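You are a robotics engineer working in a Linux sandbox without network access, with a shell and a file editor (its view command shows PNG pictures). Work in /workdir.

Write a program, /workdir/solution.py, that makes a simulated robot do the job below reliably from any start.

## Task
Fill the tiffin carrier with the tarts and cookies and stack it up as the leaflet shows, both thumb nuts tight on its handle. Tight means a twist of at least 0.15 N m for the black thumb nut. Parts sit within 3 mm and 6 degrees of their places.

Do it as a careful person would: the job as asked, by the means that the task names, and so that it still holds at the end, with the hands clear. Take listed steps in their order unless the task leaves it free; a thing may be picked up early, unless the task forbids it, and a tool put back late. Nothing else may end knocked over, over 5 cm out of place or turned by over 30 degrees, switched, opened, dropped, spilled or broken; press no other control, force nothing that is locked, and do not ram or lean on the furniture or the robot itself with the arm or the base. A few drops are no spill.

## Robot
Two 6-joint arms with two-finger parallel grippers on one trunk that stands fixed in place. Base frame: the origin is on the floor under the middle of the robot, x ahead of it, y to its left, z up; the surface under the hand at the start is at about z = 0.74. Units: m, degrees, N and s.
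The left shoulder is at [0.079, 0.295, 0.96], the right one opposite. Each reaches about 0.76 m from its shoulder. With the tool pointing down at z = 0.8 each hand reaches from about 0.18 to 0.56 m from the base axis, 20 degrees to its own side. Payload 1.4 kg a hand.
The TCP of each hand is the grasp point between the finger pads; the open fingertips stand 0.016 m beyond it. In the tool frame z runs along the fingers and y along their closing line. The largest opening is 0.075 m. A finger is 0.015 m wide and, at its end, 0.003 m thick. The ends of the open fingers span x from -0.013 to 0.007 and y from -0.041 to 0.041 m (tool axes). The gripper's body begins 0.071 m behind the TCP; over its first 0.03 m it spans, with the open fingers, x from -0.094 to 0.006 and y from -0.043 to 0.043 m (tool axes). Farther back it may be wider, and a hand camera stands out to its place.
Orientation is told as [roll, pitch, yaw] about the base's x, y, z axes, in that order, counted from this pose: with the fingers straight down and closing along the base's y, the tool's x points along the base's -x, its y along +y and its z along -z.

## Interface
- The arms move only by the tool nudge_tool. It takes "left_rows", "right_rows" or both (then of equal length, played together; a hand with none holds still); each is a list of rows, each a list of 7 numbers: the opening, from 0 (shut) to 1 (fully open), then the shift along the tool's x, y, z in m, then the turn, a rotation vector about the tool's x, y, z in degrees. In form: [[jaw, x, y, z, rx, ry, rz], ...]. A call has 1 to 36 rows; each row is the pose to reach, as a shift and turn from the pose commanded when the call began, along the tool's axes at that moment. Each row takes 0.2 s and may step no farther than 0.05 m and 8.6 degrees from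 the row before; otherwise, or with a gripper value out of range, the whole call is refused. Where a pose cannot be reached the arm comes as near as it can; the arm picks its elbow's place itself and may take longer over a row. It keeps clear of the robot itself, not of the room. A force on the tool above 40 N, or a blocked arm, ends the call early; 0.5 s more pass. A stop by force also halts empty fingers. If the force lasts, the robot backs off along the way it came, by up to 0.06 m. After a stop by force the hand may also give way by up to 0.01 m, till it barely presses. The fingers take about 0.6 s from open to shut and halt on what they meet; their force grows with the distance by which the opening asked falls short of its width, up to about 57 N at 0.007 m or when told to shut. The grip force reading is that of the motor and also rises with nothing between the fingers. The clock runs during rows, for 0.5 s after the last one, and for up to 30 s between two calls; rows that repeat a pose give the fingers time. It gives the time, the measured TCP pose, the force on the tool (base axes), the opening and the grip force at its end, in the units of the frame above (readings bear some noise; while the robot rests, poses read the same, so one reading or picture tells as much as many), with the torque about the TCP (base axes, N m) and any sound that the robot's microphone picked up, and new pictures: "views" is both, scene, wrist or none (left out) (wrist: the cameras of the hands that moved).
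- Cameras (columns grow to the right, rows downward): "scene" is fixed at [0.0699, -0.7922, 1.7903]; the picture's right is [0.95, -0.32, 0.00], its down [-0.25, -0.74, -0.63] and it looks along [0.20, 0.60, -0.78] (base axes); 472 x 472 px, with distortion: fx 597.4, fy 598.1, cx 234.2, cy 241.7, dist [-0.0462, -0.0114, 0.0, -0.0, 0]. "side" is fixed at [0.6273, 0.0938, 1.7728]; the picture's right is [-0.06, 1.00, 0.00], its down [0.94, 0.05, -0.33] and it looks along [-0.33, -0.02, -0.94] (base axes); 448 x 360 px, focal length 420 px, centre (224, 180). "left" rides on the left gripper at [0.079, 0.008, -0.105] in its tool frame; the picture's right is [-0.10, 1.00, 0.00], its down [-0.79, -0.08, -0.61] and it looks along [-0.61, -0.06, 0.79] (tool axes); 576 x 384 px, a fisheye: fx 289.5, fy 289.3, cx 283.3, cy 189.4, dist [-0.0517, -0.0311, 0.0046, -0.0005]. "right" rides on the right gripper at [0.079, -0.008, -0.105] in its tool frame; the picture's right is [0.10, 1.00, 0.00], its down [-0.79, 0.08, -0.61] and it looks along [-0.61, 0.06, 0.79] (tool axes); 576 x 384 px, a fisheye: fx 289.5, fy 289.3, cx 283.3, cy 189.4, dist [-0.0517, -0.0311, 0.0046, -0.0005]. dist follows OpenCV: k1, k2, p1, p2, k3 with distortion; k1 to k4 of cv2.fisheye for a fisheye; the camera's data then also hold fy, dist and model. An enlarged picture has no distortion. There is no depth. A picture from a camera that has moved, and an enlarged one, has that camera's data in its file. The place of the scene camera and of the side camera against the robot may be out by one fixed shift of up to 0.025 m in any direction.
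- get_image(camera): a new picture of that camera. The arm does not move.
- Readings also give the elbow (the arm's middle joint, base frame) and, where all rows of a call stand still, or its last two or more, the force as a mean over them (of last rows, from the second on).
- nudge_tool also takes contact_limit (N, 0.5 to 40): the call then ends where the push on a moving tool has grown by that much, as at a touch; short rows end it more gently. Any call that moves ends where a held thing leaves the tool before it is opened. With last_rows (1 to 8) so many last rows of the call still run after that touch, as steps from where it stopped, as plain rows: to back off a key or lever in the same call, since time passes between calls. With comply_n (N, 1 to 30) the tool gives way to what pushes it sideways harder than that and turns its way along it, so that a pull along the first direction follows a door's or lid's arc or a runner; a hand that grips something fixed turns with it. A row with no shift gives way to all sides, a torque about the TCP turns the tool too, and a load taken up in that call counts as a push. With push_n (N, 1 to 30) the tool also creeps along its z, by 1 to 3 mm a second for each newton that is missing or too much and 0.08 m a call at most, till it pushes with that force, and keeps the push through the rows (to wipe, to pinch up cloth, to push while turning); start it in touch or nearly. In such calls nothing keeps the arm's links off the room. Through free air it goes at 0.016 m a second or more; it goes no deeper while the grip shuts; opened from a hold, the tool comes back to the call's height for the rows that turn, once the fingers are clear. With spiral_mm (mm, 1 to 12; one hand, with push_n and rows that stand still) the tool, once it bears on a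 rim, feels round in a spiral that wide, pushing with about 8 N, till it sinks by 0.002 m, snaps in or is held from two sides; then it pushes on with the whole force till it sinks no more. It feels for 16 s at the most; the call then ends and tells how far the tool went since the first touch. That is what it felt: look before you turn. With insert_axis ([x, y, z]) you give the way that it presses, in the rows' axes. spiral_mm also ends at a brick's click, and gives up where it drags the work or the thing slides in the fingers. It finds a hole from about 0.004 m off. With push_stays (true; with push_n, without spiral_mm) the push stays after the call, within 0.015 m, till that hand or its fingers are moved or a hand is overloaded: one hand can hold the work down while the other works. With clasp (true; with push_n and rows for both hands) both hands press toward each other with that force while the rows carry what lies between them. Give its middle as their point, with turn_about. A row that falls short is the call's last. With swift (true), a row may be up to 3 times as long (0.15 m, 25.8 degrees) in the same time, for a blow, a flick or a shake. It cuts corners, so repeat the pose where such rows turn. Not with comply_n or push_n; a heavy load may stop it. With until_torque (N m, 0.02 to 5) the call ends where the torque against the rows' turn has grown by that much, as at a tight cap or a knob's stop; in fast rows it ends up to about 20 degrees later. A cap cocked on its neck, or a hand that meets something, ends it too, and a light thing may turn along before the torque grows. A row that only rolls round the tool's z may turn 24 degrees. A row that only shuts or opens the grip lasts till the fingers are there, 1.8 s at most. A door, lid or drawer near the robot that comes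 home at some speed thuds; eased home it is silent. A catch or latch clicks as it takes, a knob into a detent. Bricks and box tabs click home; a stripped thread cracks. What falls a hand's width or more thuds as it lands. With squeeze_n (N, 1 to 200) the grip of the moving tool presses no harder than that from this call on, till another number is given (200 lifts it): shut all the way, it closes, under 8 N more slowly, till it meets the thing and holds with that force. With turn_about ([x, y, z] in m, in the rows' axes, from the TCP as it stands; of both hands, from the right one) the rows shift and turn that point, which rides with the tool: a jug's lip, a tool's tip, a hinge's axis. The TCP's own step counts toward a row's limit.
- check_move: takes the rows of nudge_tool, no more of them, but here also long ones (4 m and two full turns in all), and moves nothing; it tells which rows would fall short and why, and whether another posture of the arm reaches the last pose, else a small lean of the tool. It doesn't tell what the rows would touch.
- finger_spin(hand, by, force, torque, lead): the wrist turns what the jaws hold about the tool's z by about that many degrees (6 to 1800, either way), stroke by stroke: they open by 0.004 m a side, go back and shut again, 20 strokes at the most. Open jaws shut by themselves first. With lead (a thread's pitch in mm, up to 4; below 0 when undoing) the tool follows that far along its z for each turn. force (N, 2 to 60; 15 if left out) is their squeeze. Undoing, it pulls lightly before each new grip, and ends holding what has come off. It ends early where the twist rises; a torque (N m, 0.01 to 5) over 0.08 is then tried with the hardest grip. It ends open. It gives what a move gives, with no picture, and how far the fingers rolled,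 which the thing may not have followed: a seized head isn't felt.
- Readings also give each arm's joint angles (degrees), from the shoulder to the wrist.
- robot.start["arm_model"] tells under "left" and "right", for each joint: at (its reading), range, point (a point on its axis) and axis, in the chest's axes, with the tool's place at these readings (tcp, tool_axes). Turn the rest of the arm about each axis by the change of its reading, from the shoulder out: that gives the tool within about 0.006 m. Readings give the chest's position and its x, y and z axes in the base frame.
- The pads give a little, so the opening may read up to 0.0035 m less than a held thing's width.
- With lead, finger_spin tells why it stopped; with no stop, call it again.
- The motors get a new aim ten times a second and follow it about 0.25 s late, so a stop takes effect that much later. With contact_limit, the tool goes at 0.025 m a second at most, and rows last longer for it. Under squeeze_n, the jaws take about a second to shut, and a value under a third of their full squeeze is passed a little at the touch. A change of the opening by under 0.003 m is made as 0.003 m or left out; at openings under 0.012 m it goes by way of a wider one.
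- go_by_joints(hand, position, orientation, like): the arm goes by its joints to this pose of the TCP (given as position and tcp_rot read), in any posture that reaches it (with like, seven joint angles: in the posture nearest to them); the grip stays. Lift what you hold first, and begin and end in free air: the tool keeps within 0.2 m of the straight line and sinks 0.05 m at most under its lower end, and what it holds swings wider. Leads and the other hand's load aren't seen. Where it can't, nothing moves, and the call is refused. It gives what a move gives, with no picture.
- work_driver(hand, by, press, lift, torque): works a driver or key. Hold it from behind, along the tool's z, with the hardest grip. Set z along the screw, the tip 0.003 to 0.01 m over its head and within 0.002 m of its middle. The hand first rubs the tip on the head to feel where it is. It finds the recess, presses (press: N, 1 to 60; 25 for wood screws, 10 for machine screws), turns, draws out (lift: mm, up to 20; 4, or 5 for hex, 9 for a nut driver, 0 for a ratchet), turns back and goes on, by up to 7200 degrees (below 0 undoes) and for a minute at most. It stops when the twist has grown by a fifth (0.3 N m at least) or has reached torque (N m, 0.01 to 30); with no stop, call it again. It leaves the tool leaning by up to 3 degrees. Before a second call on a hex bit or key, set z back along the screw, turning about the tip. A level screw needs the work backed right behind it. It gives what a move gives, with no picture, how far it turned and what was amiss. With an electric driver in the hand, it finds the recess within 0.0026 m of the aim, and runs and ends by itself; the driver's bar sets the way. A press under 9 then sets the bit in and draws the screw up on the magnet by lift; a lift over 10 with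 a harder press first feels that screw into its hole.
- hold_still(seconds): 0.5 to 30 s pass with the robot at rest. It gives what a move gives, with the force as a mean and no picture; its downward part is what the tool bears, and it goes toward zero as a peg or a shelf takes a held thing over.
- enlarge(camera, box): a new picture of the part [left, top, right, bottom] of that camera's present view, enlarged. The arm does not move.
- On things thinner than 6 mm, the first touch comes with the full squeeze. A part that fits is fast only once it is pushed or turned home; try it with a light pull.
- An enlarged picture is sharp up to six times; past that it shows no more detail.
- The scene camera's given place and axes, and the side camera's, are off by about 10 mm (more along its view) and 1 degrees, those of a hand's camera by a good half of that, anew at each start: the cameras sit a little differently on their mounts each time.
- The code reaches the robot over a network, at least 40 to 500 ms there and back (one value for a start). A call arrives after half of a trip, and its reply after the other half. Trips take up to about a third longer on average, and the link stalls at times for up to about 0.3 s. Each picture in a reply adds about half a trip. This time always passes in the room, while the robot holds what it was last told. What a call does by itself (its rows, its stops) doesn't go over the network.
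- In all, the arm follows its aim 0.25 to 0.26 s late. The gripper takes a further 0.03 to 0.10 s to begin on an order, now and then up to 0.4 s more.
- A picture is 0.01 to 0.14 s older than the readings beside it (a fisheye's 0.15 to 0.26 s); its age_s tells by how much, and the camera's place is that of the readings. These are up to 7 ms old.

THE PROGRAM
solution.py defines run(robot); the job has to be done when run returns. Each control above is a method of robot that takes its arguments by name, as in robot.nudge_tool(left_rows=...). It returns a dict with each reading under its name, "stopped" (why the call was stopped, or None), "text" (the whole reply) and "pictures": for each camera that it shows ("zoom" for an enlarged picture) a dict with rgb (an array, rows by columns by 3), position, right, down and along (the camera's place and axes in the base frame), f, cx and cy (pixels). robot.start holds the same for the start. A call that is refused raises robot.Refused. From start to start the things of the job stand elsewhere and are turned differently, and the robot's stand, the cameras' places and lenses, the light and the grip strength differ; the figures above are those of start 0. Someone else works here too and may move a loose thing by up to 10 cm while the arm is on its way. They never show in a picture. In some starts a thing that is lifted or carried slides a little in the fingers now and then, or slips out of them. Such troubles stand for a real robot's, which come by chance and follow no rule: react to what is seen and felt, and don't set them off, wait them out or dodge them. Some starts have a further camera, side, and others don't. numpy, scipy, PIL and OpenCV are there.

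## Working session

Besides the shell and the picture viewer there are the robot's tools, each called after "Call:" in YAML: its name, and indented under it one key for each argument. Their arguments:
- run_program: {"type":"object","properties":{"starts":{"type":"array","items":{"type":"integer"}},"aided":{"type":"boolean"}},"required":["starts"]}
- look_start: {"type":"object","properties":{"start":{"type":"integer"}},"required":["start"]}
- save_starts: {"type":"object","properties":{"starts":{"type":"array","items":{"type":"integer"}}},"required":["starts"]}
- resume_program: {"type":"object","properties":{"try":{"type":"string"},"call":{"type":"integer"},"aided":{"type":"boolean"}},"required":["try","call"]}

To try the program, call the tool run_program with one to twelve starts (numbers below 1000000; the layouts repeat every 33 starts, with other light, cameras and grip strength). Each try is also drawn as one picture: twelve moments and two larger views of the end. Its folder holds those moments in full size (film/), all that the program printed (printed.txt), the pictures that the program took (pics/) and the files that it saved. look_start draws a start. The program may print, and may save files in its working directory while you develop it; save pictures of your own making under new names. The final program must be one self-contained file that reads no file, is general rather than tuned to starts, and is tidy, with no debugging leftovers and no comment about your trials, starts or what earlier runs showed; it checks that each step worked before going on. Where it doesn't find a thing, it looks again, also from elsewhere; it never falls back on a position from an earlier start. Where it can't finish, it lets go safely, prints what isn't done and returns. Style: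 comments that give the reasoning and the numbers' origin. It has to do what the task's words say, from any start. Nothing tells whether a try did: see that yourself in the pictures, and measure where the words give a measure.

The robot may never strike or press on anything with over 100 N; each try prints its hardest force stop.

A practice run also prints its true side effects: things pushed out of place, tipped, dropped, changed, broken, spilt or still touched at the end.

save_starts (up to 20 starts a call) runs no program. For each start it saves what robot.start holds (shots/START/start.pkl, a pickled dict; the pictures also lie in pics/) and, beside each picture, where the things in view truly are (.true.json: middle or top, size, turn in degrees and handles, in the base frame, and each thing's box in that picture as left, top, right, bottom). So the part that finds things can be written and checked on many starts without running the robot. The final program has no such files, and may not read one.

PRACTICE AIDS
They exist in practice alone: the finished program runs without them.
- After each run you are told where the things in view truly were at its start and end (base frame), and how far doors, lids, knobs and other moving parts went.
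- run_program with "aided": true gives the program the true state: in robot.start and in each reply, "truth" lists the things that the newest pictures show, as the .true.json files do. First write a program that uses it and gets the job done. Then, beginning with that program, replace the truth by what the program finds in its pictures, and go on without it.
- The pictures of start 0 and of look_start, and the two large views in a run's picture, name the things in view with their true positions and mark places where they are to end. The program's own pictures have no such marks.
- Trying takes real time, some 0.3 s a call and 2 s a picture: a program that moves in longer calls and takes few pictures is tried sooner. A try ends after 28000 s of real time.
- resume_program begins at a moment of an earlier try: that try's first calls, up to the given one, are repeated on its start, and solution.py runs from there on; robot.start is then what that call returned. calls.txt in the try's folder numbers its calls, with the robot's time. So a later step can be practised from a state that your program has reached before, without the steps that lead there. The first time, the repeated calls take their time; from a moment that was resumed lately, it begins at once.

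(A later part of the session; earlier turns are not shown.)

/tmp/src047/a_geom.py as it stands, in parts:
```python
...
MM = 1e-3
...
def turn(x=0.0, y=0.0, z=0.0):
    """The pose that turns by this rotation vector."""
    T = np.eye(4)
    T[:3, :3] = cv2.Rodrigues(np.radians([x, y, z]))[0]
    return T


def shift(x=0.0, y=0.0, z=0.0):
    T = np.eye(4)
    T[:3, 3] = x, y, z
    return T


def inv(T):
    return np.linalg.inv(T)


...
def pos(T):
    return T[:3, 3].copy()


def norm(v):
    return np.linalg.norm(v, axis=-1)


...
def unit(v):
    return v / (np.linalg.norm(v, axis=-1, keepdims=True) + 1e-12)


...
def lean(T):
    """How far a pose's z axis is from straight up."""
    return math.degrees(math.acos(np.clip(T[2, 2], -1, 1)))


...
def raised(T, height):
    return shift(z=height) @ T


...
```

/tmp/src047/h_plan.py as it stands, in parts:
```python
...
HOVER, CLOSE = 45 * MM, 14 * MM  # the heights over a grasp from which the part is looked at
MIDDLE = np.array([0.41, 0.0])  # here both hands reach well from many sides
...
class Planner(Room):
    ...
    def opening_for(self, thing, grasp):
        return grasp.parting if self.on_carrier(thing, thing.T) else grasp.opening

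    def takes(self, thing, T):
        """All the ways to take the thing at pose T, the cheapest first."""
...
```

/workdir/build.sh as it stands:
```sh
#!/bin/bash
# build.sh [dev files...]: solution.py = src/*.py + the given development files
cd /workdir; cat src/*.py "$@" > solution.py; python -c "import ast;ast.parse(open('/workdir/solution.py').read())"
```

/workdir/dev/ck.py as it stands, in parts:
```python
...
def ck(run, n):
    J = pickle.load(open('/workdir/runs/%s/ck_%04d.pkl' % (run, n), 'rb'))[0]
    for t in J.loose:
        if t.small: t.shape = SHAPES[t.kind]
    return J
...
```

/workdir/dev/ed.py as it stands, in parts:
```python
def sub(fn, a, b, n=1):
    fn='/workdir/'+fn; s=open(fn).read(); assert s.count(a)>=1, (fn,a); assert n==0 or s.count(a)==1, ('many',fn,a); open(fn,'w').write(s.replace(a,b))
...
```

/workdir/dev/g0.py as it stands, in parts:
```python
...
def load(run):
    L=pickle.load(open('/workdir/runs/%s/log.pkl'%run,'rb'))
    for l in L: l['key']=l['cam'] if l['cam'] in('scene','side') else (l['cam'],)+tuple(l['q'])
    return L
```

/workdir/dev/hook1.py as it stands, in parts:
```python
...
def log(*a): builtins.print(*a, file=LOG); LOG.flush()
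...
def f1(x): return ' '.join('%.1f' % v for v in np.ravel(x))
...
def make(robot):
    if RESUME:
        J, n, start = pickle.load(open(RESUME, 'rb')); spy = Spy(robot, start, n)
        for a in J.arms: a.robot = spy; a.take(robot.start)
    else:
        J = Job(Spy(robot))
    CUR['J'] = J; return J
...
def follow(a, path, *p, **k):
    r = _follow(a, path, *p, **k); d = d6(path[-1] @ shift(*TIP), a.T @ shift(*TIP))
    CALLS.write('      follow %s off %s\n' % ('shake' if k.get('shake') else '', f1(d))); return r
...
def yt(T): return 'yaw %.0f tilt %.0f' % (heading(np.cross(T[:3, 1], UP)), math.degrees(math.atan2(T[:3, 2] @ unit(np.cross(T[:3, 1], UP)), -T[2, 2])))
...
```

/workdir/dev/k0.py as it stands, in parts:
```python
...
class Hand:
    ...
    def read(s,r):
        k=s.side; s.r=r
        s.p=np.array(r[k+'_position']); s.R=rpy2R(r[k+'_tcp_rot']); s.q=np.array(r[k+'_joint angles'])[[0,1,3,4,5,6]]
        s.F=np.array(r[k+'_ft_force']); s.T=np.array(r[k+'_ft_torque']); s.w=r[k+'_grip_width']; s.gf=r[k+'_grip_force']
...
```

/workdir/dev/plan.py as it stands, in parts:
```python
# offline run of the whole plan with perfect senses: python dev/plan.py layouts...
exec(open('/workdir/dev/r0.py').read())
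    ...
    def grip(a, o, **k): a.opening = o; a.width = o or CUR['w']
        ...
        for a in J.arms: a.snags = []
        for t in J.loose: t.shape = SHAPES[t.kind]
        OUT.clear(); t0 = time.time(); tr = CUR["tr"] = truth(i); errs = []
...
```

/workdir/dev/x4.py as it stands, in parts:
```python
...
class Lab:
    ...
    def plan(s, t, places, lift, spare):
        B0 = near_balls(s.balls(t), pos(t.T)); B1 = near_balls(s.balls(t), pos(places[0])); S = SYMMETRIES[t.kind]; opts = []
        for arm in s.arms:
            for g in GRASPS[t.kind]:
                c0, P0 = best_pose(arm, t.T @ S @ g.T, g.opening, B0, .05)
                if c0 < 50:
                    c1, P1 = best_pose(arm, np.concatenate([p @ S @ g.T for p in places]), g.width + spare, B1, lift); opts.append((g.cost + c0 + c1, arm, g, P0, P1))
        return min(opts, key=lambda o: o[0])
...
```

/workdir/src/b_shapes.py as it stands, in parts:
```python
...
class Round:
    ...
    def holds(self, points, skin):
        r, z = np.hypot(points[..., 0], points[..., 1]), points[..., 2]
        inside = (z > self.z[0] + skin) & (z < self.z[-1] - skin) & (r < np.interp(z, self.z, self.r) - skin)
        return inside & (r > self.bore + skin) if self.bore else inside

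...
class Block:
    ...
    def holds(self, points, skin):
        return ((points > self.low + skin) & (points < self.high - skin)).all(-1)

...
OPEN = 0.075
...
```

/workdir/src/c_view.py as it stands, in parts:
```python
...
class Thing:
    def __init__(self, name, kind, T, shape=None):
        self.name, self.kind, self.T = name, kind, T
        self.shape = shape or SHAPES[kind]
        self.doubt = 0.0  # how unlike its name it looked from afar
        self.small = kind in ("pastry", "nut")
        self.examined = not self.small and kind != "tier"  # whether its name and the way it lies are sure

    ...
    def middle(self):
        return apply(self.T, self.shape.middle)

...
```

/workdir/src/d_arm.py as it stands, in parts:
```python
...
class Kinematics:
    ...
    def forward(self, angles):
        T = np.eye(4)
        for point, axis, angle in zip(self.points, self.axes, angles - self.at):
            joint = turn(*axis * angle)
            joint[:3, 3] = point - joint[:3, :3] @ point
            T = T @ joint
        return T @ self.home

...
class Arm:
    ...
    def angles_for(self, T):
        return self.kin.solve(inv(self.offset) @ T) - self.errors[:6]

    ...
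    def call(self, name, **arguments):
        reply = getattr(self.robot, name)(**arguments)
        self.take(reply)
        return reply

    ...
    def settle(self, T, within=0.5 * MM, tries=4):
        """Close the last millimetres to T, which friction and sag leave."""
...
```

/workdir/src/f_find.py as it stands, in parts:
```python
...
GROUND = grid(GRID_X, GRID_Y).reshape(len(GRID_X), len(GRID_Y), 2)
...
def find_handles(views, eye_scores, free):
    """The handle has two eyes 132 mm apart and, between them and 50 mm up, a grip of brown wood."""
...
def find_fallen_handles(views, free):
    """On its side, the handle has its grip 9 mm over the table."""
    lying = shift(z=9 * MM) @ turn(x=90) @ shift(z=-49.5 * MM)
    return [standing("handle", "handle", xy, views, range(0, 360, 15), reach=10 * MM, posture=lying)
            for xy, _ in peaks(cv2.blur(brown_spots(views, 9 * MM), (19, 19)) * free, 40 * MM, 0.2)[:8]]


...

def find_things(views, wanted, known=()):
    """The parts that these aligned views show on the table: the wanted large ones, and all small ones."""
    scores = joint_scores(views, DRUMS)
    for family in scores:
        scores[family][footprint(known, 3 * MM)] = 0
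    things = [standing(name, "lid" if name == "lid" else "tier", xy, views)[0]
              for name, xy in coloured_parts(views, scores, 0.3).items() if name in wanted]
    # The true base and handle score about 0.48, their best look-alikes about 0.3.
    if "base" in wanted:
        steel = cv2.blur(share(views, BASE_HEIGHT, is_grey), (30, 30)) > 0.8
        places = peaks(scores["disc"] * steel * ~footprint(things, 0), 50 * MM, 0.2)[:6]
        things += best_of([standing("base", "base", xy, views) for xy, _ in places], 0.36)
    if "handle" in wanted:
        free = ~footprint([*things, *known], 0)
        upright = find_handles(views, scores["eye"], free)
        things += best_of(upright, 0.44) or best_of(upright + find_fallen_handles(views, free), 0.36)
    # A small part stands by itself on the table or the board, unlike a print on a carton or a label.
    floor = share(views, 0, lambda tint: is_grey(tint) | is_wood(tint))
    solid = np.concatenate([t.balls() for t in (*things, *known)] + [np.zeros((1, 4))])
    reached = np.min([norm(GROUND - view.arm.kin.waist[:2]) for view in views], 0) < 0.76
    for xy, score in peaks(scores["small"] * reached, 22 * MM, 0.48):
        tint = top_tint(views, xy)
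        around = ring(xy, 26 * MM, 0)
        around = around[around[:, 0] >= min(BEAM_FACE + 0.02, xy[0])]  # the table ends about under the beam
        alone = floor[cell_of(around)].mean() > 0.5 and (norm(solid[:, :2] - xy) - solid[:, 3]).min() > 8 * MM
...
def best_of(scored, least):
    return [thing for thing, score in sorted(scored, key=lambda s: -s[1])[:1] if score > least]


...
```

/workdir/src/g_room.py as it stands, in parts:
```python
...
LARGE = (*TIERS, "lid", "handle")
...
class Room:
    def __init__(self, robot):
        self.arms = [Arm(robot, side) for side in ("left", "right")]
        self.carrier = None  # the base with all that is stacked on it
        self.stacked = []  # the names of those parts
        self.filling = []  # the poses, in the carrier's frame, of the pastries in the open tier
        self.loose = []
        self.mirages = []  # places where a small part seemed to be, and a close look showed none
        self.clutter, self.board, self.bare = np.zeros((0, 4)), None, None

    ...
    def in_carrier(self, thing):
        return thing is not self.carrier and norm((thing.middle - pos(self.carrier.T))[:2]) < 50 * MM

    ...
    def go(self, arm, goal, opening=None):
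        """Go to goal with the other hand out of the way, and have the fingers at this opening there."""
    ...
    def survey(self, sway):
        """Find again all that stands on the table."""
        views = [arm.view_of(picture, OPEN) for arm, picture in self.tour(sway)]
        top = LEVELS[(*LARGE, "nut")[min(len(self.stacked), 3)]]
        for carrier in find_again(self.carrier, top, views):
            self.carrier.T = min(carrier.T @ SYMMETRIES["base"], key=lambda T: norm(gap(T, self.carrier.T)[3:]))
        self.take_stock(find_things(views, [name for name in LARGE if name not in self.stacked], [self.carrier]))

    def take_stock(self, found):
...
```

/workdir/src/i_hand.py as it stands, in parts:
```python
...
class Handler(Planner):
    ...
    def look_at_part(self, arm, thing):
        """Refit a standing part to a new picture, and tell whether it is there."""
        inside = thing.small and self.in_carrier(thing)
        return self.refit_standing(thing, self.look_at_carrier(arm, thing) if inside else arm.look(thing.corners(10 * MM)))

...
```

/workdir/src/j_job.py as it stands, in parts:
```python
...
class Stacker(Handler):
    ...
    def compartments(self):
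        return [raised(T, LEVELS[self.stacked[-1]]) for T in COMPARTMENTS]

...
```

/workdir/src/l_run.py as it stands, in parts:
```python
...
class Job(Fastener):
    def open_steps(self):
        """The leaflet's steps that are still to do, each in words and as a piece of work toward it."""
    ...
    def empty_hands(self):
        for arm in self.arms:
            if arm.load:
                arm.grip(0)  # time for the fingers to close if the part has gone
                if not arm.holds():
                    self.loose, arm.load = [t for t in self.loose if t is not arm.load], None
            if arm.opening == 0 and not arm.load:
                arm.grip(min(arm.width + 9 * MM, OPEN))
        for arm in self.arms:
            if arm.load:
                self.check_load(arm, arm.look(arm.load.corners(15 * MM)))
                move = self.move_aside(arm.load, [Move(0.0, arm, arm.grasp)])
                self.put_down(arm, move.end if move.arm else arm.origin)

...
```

```bash
cd /workdir; python - <<'E'
exec(open('dev/ed.py').read())
sub('src/f_find.py','''        things += best_of(upright, 0.44) or best_of(upright + find_fallen_handles(views, free), 0.36)
''','''        if fall is not None and not best_of(upright, 0.42):
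            upright += find_fallen_handles(views, free & (norm(GROUND - fall) < 0.15))
        things += best_of(upright, 0.36)
''')
sub('src/f_find.py','upright = find_handles(','handles = find_handles(')
sub('src/f_find.py','not best_of(upright, 0.42)','not best_of(handles, 0.42)')
sub('src/f_find.py','upright += find','handles += find')
sub('src/f_find.py','best_of(upright, 0.36)','best_of(handles, 0.36)')
sub('src/f_find.py','''def find_things(views, wanted, known=()):
    """The parts that these aligned views show on the table: the wanted large ones, and all small ones."""''','''def find_things(views, wanted, known=(), fall=None):
    """The parts that these aligned views show on the table: the wanted large ones, and all small ones.

    fall is the place over which the handle slipped out of a hand, if it did.
    """''')
sub('src/c_view.py','self.examined = not self.small and kind != "tier"  # whether its name and the way it lies are sure','self.examined = not self.small and kind != "tier" and lean(T) < 4  # whether its name and the way it lies are sure')
sub('src/g_room.py','''        self.take_stock(find_things(views, [name for name in LARGE if name not in self.stacked], [self.carrier]))''','''        wanted = [name for name in LARGE if name not in self.stacked]
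        self.take_stock(find_things(views, wanted, [self.carrier], self.falls.get("handle")))''')
sub('src/g_room.py','''        self.mirages = []  # places where a small part seemed to be, and a close look showed none
''','''        self.mirages = []  # places where a part seemed to be, and a close look showed none
        self.falls = {}  # by name, the places over which parts slipped out of a hand
''')
sub('src/l_run.py','''                if not arm.holds():
''','''                if not arm.holds():
                    self.falls[arm.load.name] = arm.load.middle[:2]
''')
sub('dev/plan.py',"        for t in J.loose: t.shape","        J.falls = {}\n        for t in J.loose: t.shape")
sub('dev/ck.py',"    for t in J.loose:","    J.__dict__.setdefault('falls', {})\n    for t in J.loose:")
E
(OMP_NUM_THREADS=1 python dev/plan.py 1 27 32 > /tmp/plan1.txt 2>&1 &);  OMP_NUM_THREADS=1 python dev/plan.py 11 17 8 | cut -c1-600; sleep 10; cut -c1-600 /tmp/plan1.txt
```

```text
11 [444. -48.]    grLt20e61:4 piRt20e82:7 piRt20e68:8 piRt0e67:10 piRt26e87:14 yeRt10e79:1 chRt20e102:6 chRt20e79:10 chLt20e73:7 chRt20e65:7 piLt26e64:2 caRt20e75:5 caRt0e87:9 caRt-0e72:6 caRt20e70:6 liLt26e54:1 haRt10e55:1 nuRt-10e63:2 nuRt-10e55:2 stroke [105.0, 105.0] aw 3->3 yaw 89 40s
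17 [539. -47.] [460. -16.]   haL>:5 baL>:3 grLt20e75:4 piRt20e67:8 piR>:18 piLt20e47:8 piRt20e69:8 piR>:13 piRt-0e50:10 yeLt20e72:1 chRt26e74:9 chRt20e83:6 chRt20e60:7 chRt10e53:10 piLt57e116:12 caRt20e53:5 caRt20e46:6 caR>:7 caRt20e79:6 caRt10e60:13 liLt26e56:1 haLt26e60:1 nuR>:20 nuRt20e83:1 nuLt-10e59:2 stroke [97.5, 105.0] aw 17->2 yaw 70 72s
8 [538.  44.] [460.  40.] [4, 3, 4, 2, 1, 1]  haR>:1 baL>:4 grLt10e74:2 piRt26e59:10 piR>:9 piLt20e74:8 piRt20e49:9 piR>:16 piLt20e75:10 yeLt10e71:1 chL>:8 chLt20e96:7 chRt20e76:20 chLt20e65:10 chRt-0e55:12 piLt20e67:1 caLt20e61:5 caLt-0e63:6 caRt20e72:6 caRt10e46:12 liLt20e65:1 haLt20e56:1 nuLt20e53:1 nuLt0e60:1 stroke [105.0, 105.0] aw 16->3 yaw 90 87s
1 [414. 101.]    grLt0e84:2 piLt20e96:8 piRt26e61:14 piRt20e50:8 piRt10e53:11 yeLt10e95:1 chRt20e69:6 chRt20e42:8 chLt-10e67:13 chLt20e94:10 piLt10e89:1 caRt20e65:7 caLt20e88:6 caLt0e91:7 caLt20e91:6 liLt10e81:1 haLt20e89:1 nuLt10e67:1 nuLt-35e83:4 stroke [105.0, 105.0] aw 5->5 yaw 84 40s
27 [532. 139.] [420. 136.]   haL>:4 baL>:12 grLt0e83:2 piLt20e95:8 piLt20e87:8 piLt-0e78:12 piLt-0e83:12 yeLt10e94:1 chLt32e105:16 chLt20e115:6 chRt20e51:7 chL>:9 chLt20e84:7 piLt40e115:8 caRt20e45:6 caR>:7 caLt20e87:5 caLt32e106:13 caL>:87(706,11 yaw -25 tilt 55) caLt20e111:6 liLt20e95:1 haLt20e89:1 nuRt20e47:1 nuL>:2 nuLt10e87:1 stroke [105.0, 105.0] aw 34->10 yaw 90 60s
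32 [468. -56.] [428.  -8.]   baR>:1 grLt10e65:3 piRt20e78:7 piLt20e72:7 piLt20e73:8 piRt10e78:12 yeRt20e82:1 chRt20e101:6 chRt20e64:8 chRt20e76:9 chR>:10 chLt20e86:7 piLt20e65:1 caRt-10e89:11 caRt20e72:5 caRt0e84:7 caRt-0e72:6 liLt20e65:1 haRt37e97:2 nuRt-20e67:3 nuLt20e86:1 stroke [105.0, 105.0] aw 31->0 yaw 105 52s
```

```bash
cd /workdir; cat > dev/x23.py <<'E'
def run(robot):
    J = make(robot); rng = np.random.default_rng(1)
    try:
        while not (J.stacked and len(J.filling) >= 4): J.open_steps()[0][1]()
    except (Failed, robot.Refused) as e:
        log('ERR', e); J.empty_hands()
    def st(arm): return '%.1f %.1f' % (arm.width * 1000, arm.reply[arm.side + '_grip_force'])
    def close(arm, m):
        pre = '- -'
        if m == 1: arm.grip(31.3 * MM); pre = st(arm)
        t0 = arm.reply['t']; F0 = np.array(arm.reply[arm.side + '_ft_force']); arm.grip(0, squeeze_n=1.8)
        return 'm%d %s dur %.1f pre %s dF %s' % (m, st(arm), arm.reply['t'] - t0, pre, f1(np.array(arm.reply[arm.side + '_ft_force']) - F0))
    def rows(arm, poses, ws):
        start = arm.T; aims = [arm.kin.forward(a) for a in arm.angles_for(np.array([start, *poses]))]
        R = [inv(aims[0]) @ T for T in aims[1:]]
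        arm.call('nudge_tool', **{arm.side + '_rows': [[w / OPEN, *pos(S), *Rotation.from_matrix(S[:3, :3]).as_rotvec(degrees=True)] for S, w in zip(R, ws)]}); arm.opening = ws[-1]
    def approach(t):
        ms = J.takes(t, t.T)
        if not ms or ms[0].cost > 16: return None
        m = ms[0]; arm, g = m.arm, m.grasp; t.T = m.start
        J.go(arm, raised(t.T @ g.T, HOVER), J.opening_for(t, g))
        for h in (CLOSE, 0):
            if not J.look_at_part(arm, t): arm.follow([raised(arm.T, .03)]); return None
            P = raised(t.T @ g.T, h); arm.follow([P], pace=.01, shake=True, rest=0); arm.settle(P, within=1.4 * MM)
        return arm, g
    def away(arm): arm.follow([raised(arm.T, .045)])
    for T in list(J.filling):
        try:
            J.filling = [x for x in J.filling if x is not T]; t = Thing('pineapple', 'pastry', J.carrier.T @ T); t.examined = True; J.loose.append(t)
            home = min(J.compartments(), key=lambda c: norm(pos(c) - pos(T)))
            r = approach(t)
            if not r: continue
            arm, g = r
            for k in range(30):
                if k % 5 == 0 and k:
                    if not J.look_at_part(arm, t): break
                    arm.follow([t.T @ g.T], pace=.01, shake=True, rest=0)
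                off = pos(inv(J.carrier.T) @ t.T) - pos(home); err = pos(inv(t.T @ g.T) @ arm.T)
                res = close(arm, (k + k // 10) % 2)
                log('RES tier', res, 'off', f1((J.carrier.T[:3, :3] @ off) @ arm.T[:3, :3] * 1000), 'out %.1f' % (off @ unit(pos(home) * [1, 1, 0]) * 1000), 'err', f1(err * 1000), yt(arm.T))
                w = arm.width; a = rng.uniform(0, 6.28); new = J.carrier.T[:3, :3] @ (np.array([math.cos(a), math.sin(a), 0]) * rng.uniform(2, 4.2) * MM - off * [1, 1, 0])
                P0 = arm.T; P1 = shift(*new) @ P0; t.T = shift(*new) @ shift(*P0[:3, 1] * err[1]) @ t.T
                P2 = shift(*rng.normal(0, 1.0, 3) * MM) @ t.T @ g.T
                rows(arm, [raised(P0, .003), raised(P1, .003), P1, P1, P1, P1, P1, P2, P2], [0, 0, 0, 0] + [g.parting] * 5)
                if w < .0226: break
            away(arm)
        except (Failed, robot.Refused) as e:
            log('ERR', e)
    ps = sorted([t for t in J.loose if t.kind == 'pastry' and t.doubt < .1 and not J.in_carrier(t)], key=lambda t: norm(pos(t.T)[:2] - MIDDLE))
    n = 0
    for t in ps:
        if n >= 64: break
        try:
            t.examined = True; r = approach(t)
            if not r: continue
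            arm, g = r
            for k in range(16):
                if k and not J.look_at_part(arm, t): break
                c = ('roll', 'high', 'xoff', 'yoff')[n // 2 % 4]; s = rng.choice([-1, 1]); P = t.T @ g.T
                P = {'roll': P @ shift(z=.0105) @ turn(x=16 * s) @ shift(z=-.0105), 'high': raised(P, .0045), 'xoff': shift(*unit(P[:3, 0] * [1, 1, 0]) * .005 * s) @ P, 'yoff': P @ shift(y=.004 * s)}[c]
                arm.follow([P], pace=.01, shake=True, rest=0)
                log('RES', c, close(arm, (n + n // 16) % 2), t.name); n += 1
                w = arm.width; arm.grip(g.opening)
                if w < .0226: break
            away(arm)
        except (Failed, robot.Refused) as e:
            log('ERR', e)
E
./build.sh dev/hook0.py dev/hook1.py dev/x23.py
```

```text
(no output)
```

Call:
run_program:
  starts: [0,1,3,9,13,15,16,21,23,25]

```text
start 0: the program ran to its end; ended at 1965 s after 941 calls; force stops 0; side effects: tiffin pineapple1 broken; tiffin pineapple2 broken; tiffin cashew0 broken; tiffin cashew1 broken; picture: runs/048_start0/film.png
truly, at the start (base frame, m): tiffin carrier base middle [0.44, 0.05, 0.803], turned -90.0 degrees; green tiffin tier middle [0.304, 0.433, 0.755], turned 18.0 degrees; baked pineapple tart middle [0.394, -0.184, 0.759], turned 106.0 degrees; baked pineapple tart middle [0.228, -0.188, 0.751], turned -98.0 degrees; baked pineapple tart middle [0.243, 0.108, 0.751], turned -37.0 degrees; baked pineapple tart middle [0.553, -0.034, 0.751], turned 155.0 degrees; yellow tiffin tier middle [0.262, 0.234, 0.755], turned -75.0 degrees; chocolate tart middle [0.506, -0.097, 0.754], turned -96.0 degrees; chocolate tart middle [0.554, 0.081, 0.751], turned -48.0 degrees; chocolate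 tart middle [0.627, -0.234, 0.751], turned 127.0 degrees; chocolate tart middle [0.33, -0.331, 0.751], turned -125.0 degrees; pink tiffin tier middle [0.497, 0.372, 0.755], turned 0.0 degrees; cashew cookie middle [0.253, -0.009, 0.751], turned 142.0 degrees; cashew cookie middle [0.51, -0.17, 0.751], turned 29.0 degrees; cashew cookie middle [0.276, -0.278, 0.751], turned 82.0 degrees; cashew cookie middle [0.27, -0.337, 0.751], turned -170.0 degrees
truly, at the end (base frame, m): tiffin carrier base middle [0.44, 0.045, 0.803], turned -88.0 degrees; green tiffin tier middle [0.44, 0.044, 0.763], turned -88.0 degrees; baked pineapple tart middle [0.442, -0.134, 0.759], turned 108.0 degrees; baked pineapple tart middle [0.418, 0.067, 0.763], turned 14.0 degrees; baked pineapple tart middle [0.462, 0.071, 0.763], turned 169.0 degrees; yellow tiffin tier middle [0.262, 0.234, 0.755], turned -75.0 degrees; chocolate tart middle [0.505, -0.104, 0.754], turned -96.0 degrees; chocolate tart middle [0.555, 0.083, 0.751], turned -45.0 degrees; chocolate tart middle [0.629, -0.239, 0.751], turned 132.0 degrees; chocolate tart middle [0.33, -0.331, 0.751], turned -125.0 degrees; pink tiffin tier middle [0.497, 0.372, 0.755], turned 0.0 degrees; cashew cookie middle [0.253, -0.007, 0.751], turned 149.0 degrees; cashew cookie middle [0.513, -0.175, 0.751], turned 38.0 degrees; cashew cookie middle [0.276, -0.278, 0.751], turned 83.0 degrees; cashew cookie middle [0.27, -0.337, 0.751], turned -170.0 degrees; blue tiffin lid middle [0.489, 0.216, 0.754], turned 165.0 degrees

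start 1: the program ran to its end; ended at 1146 s after 536 calls; force stops 0; side effects: tiffin pineapple2 broken; tiffin chocolate1 broken; tiffin chocolate3 broken; picture: runs/048_start1/film.png
truly, at the start (base frame, m): tiffin carrier base middle [0.414, 0.1, 0.803], turned -95.0 degrees; green tiffin tier middle [0.261, 0.447, 0.755], turned 89.0 degrees; baked pineapple tart middle [0.625, -0.089, 0.751], turned 69.0 degrees; baked pineapple tart middle [0.548, 0.031, 0.751], turned 16.0 degrees; baked pineapple tart middle [0.539, -0.036, 0.751], turned -165.0 degrees; baked pineapple tart middle [0.454, -0.167, 0.759], turned 131.0 degrees; yellow tiffin tier middle [0.304, 0.275, 0.755], turned 6.0 degrees; chocolate tart middle [0.199, -0.117, 0.751], turned 159.0 degrees; chocolate tart middle [0.348, -0.245, 0.751], turned -47.0 degrees; chocolate tart middle [0.347, -0.036, 0.759], turned -97.0 degrees; chocolate tart middle [0.557, -0.178, 0.751], turned 80.0 degrees; pink tiffin tier middle [0.498, 0.415, 0.755], turned -2.0 degrees; cashew cookie middle [0.341, -0.159, 0.759], turned -115.0 degrees; cashew cookie middle [0.445, -0.017, 0.759], turned 178.0 degrees; cashew cookie middle [0.23, -0.247, 0.751], turned -28.0 degrees; cashew cookie middle [0.275, -0.132, 0.759], turned -56.0 degrees
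truly, at the end (base frame, m): tiffin carrier base middle [0.412, 0.102, 0.803], turned -99.0 degrees; green tiffin tier middle [0.411, 0.102, 0.763], turned 81.0 degrees; baked pineapple tart middle [0.437, 0.122, 0.763], turned 114.0 degrees; baked pineapple tart middle [0.433, 0.071, 0.763], turned -10.0 degrees; baked pineapple tart middle [0.397, 0.127, 0.763], turned -57.0 degrees; baked pineapple tart middle [0.386, 0.082, 0.763], turned 156.0 degrees; yellow tiffin tier middle [0.304, 0.275, 0.755], turned 6.0 degrees; chocolate tart middle [0.199, -0.118, 0.751], turned 159.0 degrees; chocolate tart middle [0.348, -0.244, 0.751], turned -46.0 degrees; chocolate tart middle [0.347, -0.036, 0.759], turned -97.0 degrees; chocolate tart middle [0.56, -0.185, 0.751], turned 83.0 degrees; pink tiffin tier middle [0.498, 0.415, 0.755], turned -2.0 degrees; cashew cookie middle [0.341, -0.159, 0.759], turned -115.0 degrees; cashew cookie middle [0.445, -0.017, 0.759], turned 178.0 degrees; cashew cookie middle [0.235, -0.239, 0.751], turned -29.0 degrees; cashew cookie middle [0.275, -0.132, 0.759], turned -56.0 degrees

start 3: the program ran to its end; ended at 1663 s after 895 calls; force stops 0; side effects: tiffin pineapple0 broken; tiffin pineapple2 broken; tiffin pineapple3 broken; tiffin chocolate3 broken; picture: runs/048_start3/film.png
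truly, at the start (base frame, m): tiffin carrier base middle [0.586, -0.012, 0.803], turned -92.0 degrees; green tiffin tier middle [0.441, 0.324, 0.755], turned 137.0 degrees; baked pineapple tart middle [0.626, -0.179, 0.759], turned -56.0 degrees; baked pineapple tart middle [0.732, -0.275, 0.751], turned -134.0 degrees; baked pineapple tart middle [0.545, -0.158, 0.759], turned 61.0 degrees; baked pineapple tart middle [0.492, -0.209, 0.759], turned 17.0 degrees; yellow tiffin tier middle [0.445, 0.15, 0.755], turned 0.0 degrees; chocolate tart middle [0.375, -0.022, 0.751], turned 178.0 degrees; chocolate tart middle [0.387, -0.076, 0.751], turned 69.0 degrees; chocolate tart middle [0.359, -0.148, 0.751], turned 90.0 degrees; chocolate tart middle [0.368, -0.268, 0.751], turned 71.0 degrees; pink tiffin tier middle [0.73, 0.326, 0.755], turned -19.0 degrees; cashew cookie middle [0.415, -0.184, 0.759], turned 93.0 degrees; cashew cookie middle [0.467, -0.3, 0.759], turned -94.0 degrees; cashew cookie middle [0.691, -0.192, 0.751], turned -67.0 degrees; cashew cookie middle [0.56, -0.229, 0.759], turned -90.0 degrees
truly, at the end (base frame, m): tiffin carrier base middle [0.464, -0.002, 0.803], turned -60.0 degrees; green tiffin tier middle [0.463, -0.003, 0.763], turned 120.0 degrees; baked pineapple tart middle [0.496, -0.01, 0.763], turned -107.0 degrees; baked pineapple tart middle [0.468, 0.029, 0.763], turned -46.0 degrees; baked pineapple tart middle [0.434, 0.01, 0.763], turned 113.0 degrees; baked pineapple tart middle [0.459, -0.034, 0.763], turned 110.0 degrees; yellow tiffin tier middle [0.445, 0.15, 0.755], turned 0.0 degrees; chocolate tart middle [0.378, -0.021, 0.751], turned 179.0 degrees; chocolate tart middle [0.389, -0.078, 0.751], turned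 75.0 degrees; chocolate tart middle [0.357, -0.145, 0.751], turned 98.0 degrees; chocolate tart middle [0.368, -0.269, 0.751], turned 68.0 degrees; pink tiffin tier middle [0.73, 0.326, 0.755], turned -19.0 degrees; cashew cookie middle [0.415, -0.184, 0.759], turned 93.0 degrees; cashew cookie middle [0.467, -0.3, 0.759], turned -94.0 degrees; cashew cookie middle [0.691, -0.207, 0.751], turned -65.0 degrees; cashew cookie middle [0.56, -0.229, 0.759], turned -90.0 degrees

start 9: the program ran to its end; ended at 1855 s after 960 calls; force stops 0; side effects: tiffin pineapple1 broken; tiffin pineapple2 broken; tiffin pineapple3 broken; tiffin cashew0 broken; picture: runs/048_start9/film.png
truly, at the start (base frame, m): tiffin carrier base middle [0.484, 0.088, 0.803], turned -92.0 degrees; green tiffin tier middle [0.286, 0.452, 0.755], turned -94.0 degrees; baked pineapple tart middle [0.272, 0.103, 0.751], turned 95.0 degrees; baked pineapple tart middle [0.306, -0.098, 0.759], turned 165.0 degrees; baked pineapple tart middle [0.262, -0.021, 0.751], turned 73.0 degrees; baked pineapple tart middle [0.679, -0.085, 0.751], turned -130.0 degrees; yellow tiffin tier middle [0.356, 0.251, 0.755], turned -5.0 degrees; chocolate tart middle [0.444, -0.068, 0.759], turned -83.0 degrees; chocolate tart middle [0.373, -0.145, 0.759], turned 175.0 degrees; chocolate tart middle [0.319, -0.017, 0.759], turned 85.0 degrees; chocolate tart middle [0.263, -0.169, 0.751], turned 26.0 degrees; pink tiffin tier middle [0.489, 0.401, 0.755], turned -180.0 degrees; cashew cookie middle [0.242, -0.098, 0.751], turned -51.0 degrees; cashew cookie middle [0.603, -0.13, 0.751], turned -169.0 degrees; cashew cookie middle [0.323, -0.262, 0.751], turned 37.0 degrees; cashew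 cookie middle [0.615, -0.063, 0.751], turned 124.0 degrees
truly, at the end (base frame, m): tiffin carrier base middle [0.374, 0.075, 0.803], turned -90.0 degrees; green tiffin tier middle [0.374, 0.076, 0.763], turned -91.0 degrees; baked pineapple tart middle [0.355, 0.096, 0.763], turned 164.0 degrees; baked pineapple tart middle [0.352, 0.058, 0.763], turned -170.0 degrees; baked pineapple tart middle [0.394, 0.053, 0.763], turned 102.0 degrees; baked pineapple tart middle [0.397, 0.101, 0.763], turned -80.0 degrees; yellow tiffin tier middle [0.356, 0.251, 0.755], turned -5.0 degrees; chocolate tart middle [0.444, -0.068, 0.759], turned -83.0 degrees; chocolate tart middle [0.461, -0.144, 0.759], turned 177.0 degrees; chocolate tart middle [0.319, -0.017, 0.759], turned 85.0 degrees; chocolate tart middle [0.255, -0.17, 0.751], turned 26.0 degrees; pink tiffin tier middle [0.489, 0.401, 0.755], turned -180.0 degrees; cashew cookie middle [0.24, -0.098, 0.751], turned -52.0 degrees; cashew cookie middle [0.603, -0.128, 0.751], turned -164.0 degrees; cashew cookie middle [0.324, -0.252, 0.751], turned 41.0 degrees; cashew cookie middle [0.632, -0.055, 0.751], turned 131.0 degrees

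start 13: the program ran to its end; ended at 1926 s after 1004 calls; force stops 0; side effects: tiffin pineapple1 broken; picture: runs/048_start13/film.png
truly, at the start (base frame, m): tiffin carrier base middle [0.505, 0.099, 0.803], turned -78.0 degrees; green tiffin tier middle [0.325, 0.398, 0.755], turned -94.0 degrees; baked pineapple tart middle [0.343, -0.261, 0.751], turned -52.0 degrees; baked pineapple tart middle [0.324, -0.048, 0.759], turned 45.0 degrees; baked pineapple tart middle [0.484, -0.107, 0.759], turned 141.0 degrees; baked pineapple tart middle [0.377, 0.043, 0.751], turned -74.0 degrees; yellow tiffin tier middle [0.337, 0.236, 0.755], turned -3.0 degrees; chocolate tart middle [0.593, -0.069, 0.751], turned 65.0 degrees; chocolate tart middle [0.334, -0.165, 0.759], turned 99.0 degrees; chocolate tart middle [0.617, -0.003, 0.751], turned -48.0 degrees; chocolate tart middle [0.614, 0.094, 0.751], turned -170.0 degrees; pink tiffin tier middle [0.509, 0.425, 0.755], turned -6.0 degrees; cashew cookie middle [0.251, -0.081, 0.751], turned 133.0 degrees; cashew cookie middle [0.458, -0.043, 0.759], turned -81.0 degrees; cashew cookie middle [0.267, -0.206, 0.751], turned -83.0 degrees; cashew cookie middle [0.601, -0.126, 0.751], turned 2.0 degrees
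truly, at the end (base frame, m): tiffin carrier base middle [0.473, 0.09, 0.803], turned -64.0 degrees; green tiffin tier middle [0.473, 0.089, 0.763], turned -64.0 degrees; baked pineapple tart middle [0.466, 0.061, 0.763], turned -30.0 degrees; baked pineapple tart middle [0.482, 0.117, 0.763], turned 173.0 degrees; baked pineapple tart middle [0.449, 0.101, 0.763], turned 88.0 degrees; baked pineapple tart middle [0.503, 0.078, 0.763], turned -75.0 degrees; yellow tiffin tier middle [0.337, 0.236, 0.755], turned -3.0 degrees; chocolate tart middle [0.597, -0.076, 0.751], turned 61.0 degrees; chocolate tart middle [0.351, -0.139, 0.759], turned 98.0 degrees; chocolate tart middle [0.62, -0.002, 0.751], turned -47.0 degrees; chocolate tart middle [0.616, 0.087, 0.751], turned -172.0 degrees; pink tiffin tier middle [0.509, 0.425, 0.755], turned -6.0 degrees; cashew cookie middle [0.259, -0.079, 0.751], turned 130.0 degrees; cashew cookie middle [0.46, -0.061, 0.759], turned -82.0 degrees; cashew cookie middle [0.267, -0.206, 0.751], turned -83.0 degrees; cashew cookie middle [0.601, -0.126, 0.751], turned 2.0 degrees

start 15: the program ran to its end; ended at 755 s after 455 calls; force stops 0; side effects: tiffin chocolate3 broken; picture: runs/048_start15/film.png
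truly, at the start (base frame, m): tiffin carrier base middle [0.503, 0.059, 0.803], turned -92.0 degrees; green tiffin tier middle [0.321, 0.389, 0.755], turned -112.0 degrees; baked pineapple tart middle [0.608, -0.004, 0.751], turned 67.0 degrees; baked pineapple tart middle [0.346, -0.333, 0.751], turned 142.0 degrees; baked pineapple tart middle [0.52, -0.222, 0.759], turned -43.0 degrees; baked pineapple tart middle [0.633, -0.16, 0.751], turned -148.0 degrees; yellow tiffin tier middle [0.346, 0.209, 0.755], turned 1.0 degrees; chocolate tart middle [0.627, -0.246, 0.751], turned 128.0 degrees; chocolate tart middle [0.263, -0.176, 0.751], turned -159.0 degrees; chocolate tart middle [0.622, -0.084, 0.751], turned 137.0 degrees; chocolate tart middle [0.259, 0.018, 0.751], turned -96.0 degrees; pink tiffin tier middle [0.498, 0.354, 0.755], turned 2.0 degrees; cashew cookie middle [0.31, 0.016, 0.751], turned 21.0 degrees; cashew cookie middle [0.438, -0.219, 0.759], turned 9.0 degrees; cashew cookie middle [0.385, -0.122, 0.759], turned 118.0 degrees; cashew cookie middle [0.564, -0.094, 0.751], turned -171.0 degrees
truly, at the end (base frame, m): tiffin carrier base middle [0.503, 0.059, 0.803], turned -92.0 degrees; green tiffin tier middle [0.321, 0.389, 0.755], turned -112.0 degrees; baked pineapple tart middle [0.597, 0.06, 0.751], turned 65.0 degrees; baked pineapple tart middle [0.346, -0.333, 0.751], turned 142.0 degrees; baked pineapple tart middle [0.52, -0.222, 0.759], turned -43.0 degrees; baked pineapple tart middle [0.633, -0.16, 0.751], turned -148.0 degrees; yellow tiffin tier middle [0.346, 0.209, 0.755], turned 1.0 degrees; chocolate tart middle [0.627, -0.246, 0.751], turned 128.0 degrees; chocolate tart middle [0.255, -0.176, 0.751], turned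 -164.0 degrees; chocolate tart middle [0.621, -0.082, 0.751], turned 143.0 degrees; chocolate tart middle [0.262, 0.021, 0.751], turned -97.0 degrees; pink tiffin tier middle [0.498, 0.354, 0.755], turned 2.0 degrees; cashew cookie middle [0.313, 0.015, 0.751], turned 16.0 degrees; cashew cookie middle [0.438, -0.219, 0.759], turned 9.0 degrees; cashew cookie middle [0.385, -0.122, 0.759], turned 118.0 degrees; cashew cookie middle [0.564, -0.092, 0.751], turned -164.0 degrees

start 16: the program ran to its end; ended at 961 s after 512 calls; force stops 0; side effects: tiffin chocolate0 broken; tiffin chocolate2 broken; tiffin cashew0 broken; picture: runs/048_start16/film.png
truly, at the start (base frame, m): tiffin carrier base middle [0.456, 0.142, 0.803], turned 21.0 degrees; green tiffin tier middle [0.318, 0.468, 0.755], turned -82.0 degrees; baked pineapple tart middle [0.273, -0.045, 0.759], turned -50.0 degrees; baked pineapple tart middle [0.22, -0.111, 0.751], turned 121.0 degrees; baked pineapple tart middle [0.477, -0.064, 0.759], turned -80.0 degrees; baked pineapple tart middle [0.219, 0.167, 0.751], turned -28.0 degrees; yellow tiffin tier middle [0.271, 0.303, 0.755], turned -4.0 degrees; chocolate tart middle [0.256, 0.094, 0.751], turned -105.0 degrees; chocolate tart middle [0.23, -0.194, 0.751], turned -63.0 degrees; chocolate tart middle [0.406, -0.048, 0.759], turned -91.0 degrees; chocolate tart middle [0.363, -0.132, 0.759], turned 99.0 degrees; pink tiffin tier middle [0.496, 0.483, 0.755], turned -52.0 degrees; cashew cookie middle [0.46, -0.009, 0.759], turned 101.0 degrees; cashew cookie middle [0.346, -0.195, 0.751], turned 118.0 degrees; cashew cookie middle [0.21, 0.032, 0.751], turned 89.0 degrees; cashew cookie middle [0.342, 0.007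, 0.759], turned 167.0 degrees
truly, at the end (base frame, m): tiffin carrier base middle [0.4, 0.124, 0.803], turned 115.0 degrees; green tiffin tier middle [0.317, 0.469, 0.755], turned -82.0 degrees; baked pineapple tart middle [0.273, -0.045, 0.759], turned -49.0 degrees; baked pineapple tart middle [0.22, -0.111, 0.751], turned 121.0 degrees; baked pineapple tart middle [0.477, -0.064, 0.759], turned -79.0 degrees; baked pineapple tart middle [0.219, 0.167, 0.751], turned -28.0 degrees; yellow tiffin tier middle [0.271, 0.303, 0.755], turned -4.0 degrees; chocolate tart middle [0.252, 0.094, 0.751], turned -100.0 degrees; chocolate tart middle [0.23, -0.194, 0.751], turned -63.0 degrees; chocolate tart middle [0.404, -0.043, 0.759], turned -89.0 degrees; chocolate tart middle [0.365, -0.132, 0.759], turned 105.0 degrees; pink tiffin tier middle [0.496, 0.483, 0.755], turned -52.0 degrees; cashew cookie middle [0.461, -0.009, 0.759], turned 101.0 degrees; cashew cookie middle [0.346, -0.197, 0.751], turned 114.0 degrees; cashew cookie middle [0.209, 0.031, 0.751], turned 90.0 degrees; cashew cookie middle [0.361, -0.091, 0.759], turned 168.0 degrees

start 21: the program ran to its end; ended at 2017 s after 1007 calls; force stops 0; side effects: tiffin pineapple1 broken; tiffin pineapple3 broken; tiffin cashew0 broken; picture: runs/048_start21/film.png
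truly, at the start (base frame, m): tiffin carrier base middle [0.526, 0.066, 0.803], turned -91.0 degrees; green tiffin tier middle [0.316, 0.345, 0.755], turned -3.0 degrees; baked pineapple tart middle [0.334, -0.333, 0.751], turned -158.0 degrees; baked pineapple tart middle [0.593, -0.11, 0.751], turned 174.0 degrees; baked pineapple tart middle [0.624, 0.071, 0.751], turned -115.0 degrees; baked pineapple tart middle [0.455, 0.204, 0.751], turned -137.0 degrees; yellow tiffin tier middle [0.302, 0.207, 0.755], turned -2.0 degrees; chocolate tart middle [0.265, -0.303, 0.751], turned 15.0 degrees; chocolate tart middle [0.269, -0.068, 0.751], turned 98.0 degrees; chocolate tart middle [0.447, -0.244, 0.759], turned -31.0 degrees; chocolate tart middle [0.521, -0.206, 0.759], turned 137.0 degrees; pink tiffin tier middle [0.528, 0.363, 0.755], turned -2.0 degrees; cashew cookie middle [0.239, 0.081, 0.751], turned 106.0 degrees; cashew cookie middle [0.314, 0.005, 0.751], turned 1.0 degrees; cashew cookie middle [0.318, 0.089, 0.751], turned -134.0 degrees; cashew cookie middle [0.259, -0.161, 0.751], turned -105.0 degrees
truly, at the end (base frame, m): tiffin carrier base middle [0.447, 0.031, 0.803], turned -104.0 degrees; green tiffin tier middle [0.447, 0.031, 0.763], turned -105.0 degrees; baked pineapple tart middle [0.428, 0.059, 0.763], turned -18.0 degrees; baked pineapple tart middle [0.417, 0.017, 0.763], turned -69.0 degrees; baked pineapple tart middle [0.459, 0.003, 0.763], turned -137.0 degrees; baked pineapple tart middle [0.477, 0.047, 0.763], turned -94.0 degrees; yellow tiffin tier middle [0.302, 0.207, 0.755], turned -2.0 degrees; chocolate tart middle [0.265, -0.303, 0.751], turned 15.0 degrees; chocolate tart middle [0.277, -0.067, 0.751],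 turned 104.0 degrees; chocolate tart middle [0.447, -0.244, 0.759], turned -31.0 degrees; chocolate tart middle [0.527, -0.199, 0.759], turned 129.0 degrees; pink tiffin tier middle [0.528, 0.363, 0.755], turned -2.0 degrees; cashew cookie middle [0.234, 0.076, 0.751], turned 108.0 degrees; cashew cookie middle [0.254, -0.016, 0.751], turned 1.0 degrees; cashew cookie middle [0.32, 0.091, 0.751], turned -141.0 degrees; cashew cookie middle [0.266, -0.16, 0.751], turned -97.0 degrees

start 23: the program ran to its end; ended at 1952 s after 949 calls; force stops 0; side effects: tiffin pineapple1 broken; tiffin pineapple2 broken; tiffin pineapple3 broken; tiffin chocolate1 broken; picture: runs/048_start23/film.png
truly, at the start (base frame, m): tiffin carrier base middle [0.622, 0.138, 0.803], turned -75.0 degrees; green tiffin tier middle [0.395, 0.539, 0.755], turned -50.0 degrees; baked pineapple tart middle [0.628, -0.012, 0.751], turned -102.0 degrees; baked pineapple tart middle [0.535, -0.142, 0.759], turned 168.0 degrees; baked pineapple tart middle [0.674, -0.164, 0.751], turned 68.0 degrees; baked pineapple tart middle [0.319, 0.009, 0.751], turned -4.0 degrees; yellow tiffin tier middle [0.41, 0.33, 0.755], turned 101.0 degrees; chocolate tart middle [0.424, -0.065, 0.759], turned -151.0 degrees; chocolate tart middle [0.394, 0.191, 0.751], turned 150.0 degrees; chocolate tart middle [0.543, 0.007, 0.759], turned -90.0 degrees; chocolate tart middle [0.668, -0.095, 0.751], turned -130.0 degrees; pink tiffin tier middle [0.615, 0.456, 0.755], turned -11.0 degrees; cashew cookie middle [0.431, -0.13, 0.759], turned 154.0 degrees; cashew cookie middle [0.476, -0.04, 0.759], turned -176.0 degrees; cashew cookie middle [0.375, -0.223, 0.751], turned 48.0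 degrees; cashew cookie middle [0.432, -0.191, 0.751], turned 100.0 degrees
truly, at the end (base frame, m): tiffin carrier base middle [0.352, 0.122, 0.803], turned -89.0 degrees; green tiffin tier middle [0.351, 0.123, 0.763], turned -89.0 degrees; baked pineapple tart middle [0.33, 0.143, 0.763], turned -48.0 degrees; baked pineapple tart middle [0.325, 0.103, 0.763], turned 71.0 degrees; baked pineapple tart middle [0.367, 0.102, 0.763], turned 109.0 degrees; baked pineapple tart middle [0.374, 0.148, 0.763], turned 70.0 degrees; yellow tiffin tier middle [0.41, 0.33, 0.755], turned 101.0 degrees; chocolate tart middle [0.421, -0.055, 0.759], turned -157.0 degrees; chocolate tart middle [0.399, 0.185, 0.751], turned 145.0 degrees; chocolate tart middle [0.543, 0.007, 0.759], turned -90.0 degrees; chocolate tart middle [0.668, -0.095, 0.751], turned -130.0 degrees; pink tiffin tier middle [0.615, 0.456, 0.755], turned -11.0 degrees; cashew cookie middle [0.431, -0.13, 0.759], turned 154.0 degrees; cashew cookie middle [0.471, -0.032, 0.759], turned -180.0 degrees; cashew cookie middle [0.371, -0.207, 0.751], turned 44.0 degrees; cashew cookie middle [0.431, -0.189, 0.751], turned 105.0 degrees

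start 25: the program ran to its end; ended at 885 s after 494 calls; force stops 0; side effects: tiffin chocolate0 broken; tiffin chocolate2 broken; tiffin cashew2 broken; picture: runs/048_start25/film.png
truly, at the start (base frame, m): tiffin carrier base middle [0.438, 0.004, 0.803], turned -98.0 degrees; green tiffin tier middle [0.269, 0.302, 0.755], turned 7.0 degrees; baked pineapple tart middle [0.554, 0.033, 0.751], turned -145.0 degrees; baked pineapple tart middle [0.227, -0.011, 0.751], turned 167.0 degrees; baked pineapple tart middle [0.287, -0.383, 0.751], turned 28.0 degrees; baked pineapple tart middle [0.468, -0.177, 0.759], turned 158.0 degrees; yellow tiffin tier middle [0.269, 0.156, 0.755], turned 8.0 degrees; chocolate tart middle [0.53, -0.138, 0.751], turned 61.0 degrees; chocolate tart middle [0.253, -0.18, 0.759], turned 139.0 degrees; chocolate tart middle [0.537, -0.061, 0.751], turned 92.0 degrees; chocolate tart middle [0.368, -0.358, 0.751], turned -124.0 degrees; pink tiffin tier middle [0.632, 0.299, 0.755], turned 95.0 degrees; cashew cookie middle [0.532, -0.19, 0.751], turned 89.0 degrees; cashew cookie middle [0.344, -0.278, 0.759], turned 23.0 degrees; cashew cookie middle [0.516, -0.248, 0.751], turned -69.0 degrees; cashew cookie middle [0.211, -0.272, 0.751], turned 13.0 degrees
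truly, at the end (base frame, m): tiffin carrier base middle [0.438, 0.004, 0.803], turned -98.0 degrees; green tiffin tier middle [0.438, 0.003, 0.763], turned 82.0 degrees; baked pineapple tart middle [0.522, 0.022, 0.751], turned -150.0 degrees; baked pineapple tart middle [0.229, -0.011, 0.751], turned 163.0 degrees; baked pineapple tart middle [0.287, -0.383, 0.751], turned 28.0 degrees; baked pineapple tart middle [0.468, -0.177, 0.759], turned 158.0 degrees; yellow tiffin tier middle [0.269, 0.156, 0.755], turned 8.0 degrees; chocolate tart middle [0.528, -0.128, 0.751], turned 61.0 degrees; chocolate tart middle [0.255, -0.178, 0.759], turned 142.0 degrees; chocolate tart middle [0.536, -0.058, 0.751], turned 92.0 degrees; chocolate tart middle [0.368, -0.358, 0.751], turned -124.0 degrees; pink tiffin tier middle [0.632, 0.299, 0.755], turned 95.0 degrees; cashew cookie middle [0.536, -0.196, 0.751], turned 91.0 degrees; cashew cookie middle [0.344, -0.278, 0.759], turned 23.0 degrees; cashew cookie middle [0.517, -0.255, 0.751], turned -71.0 degrees; cashew cookie middle [0.211, -0.272, 0.751], turned 13.0 degrees
```

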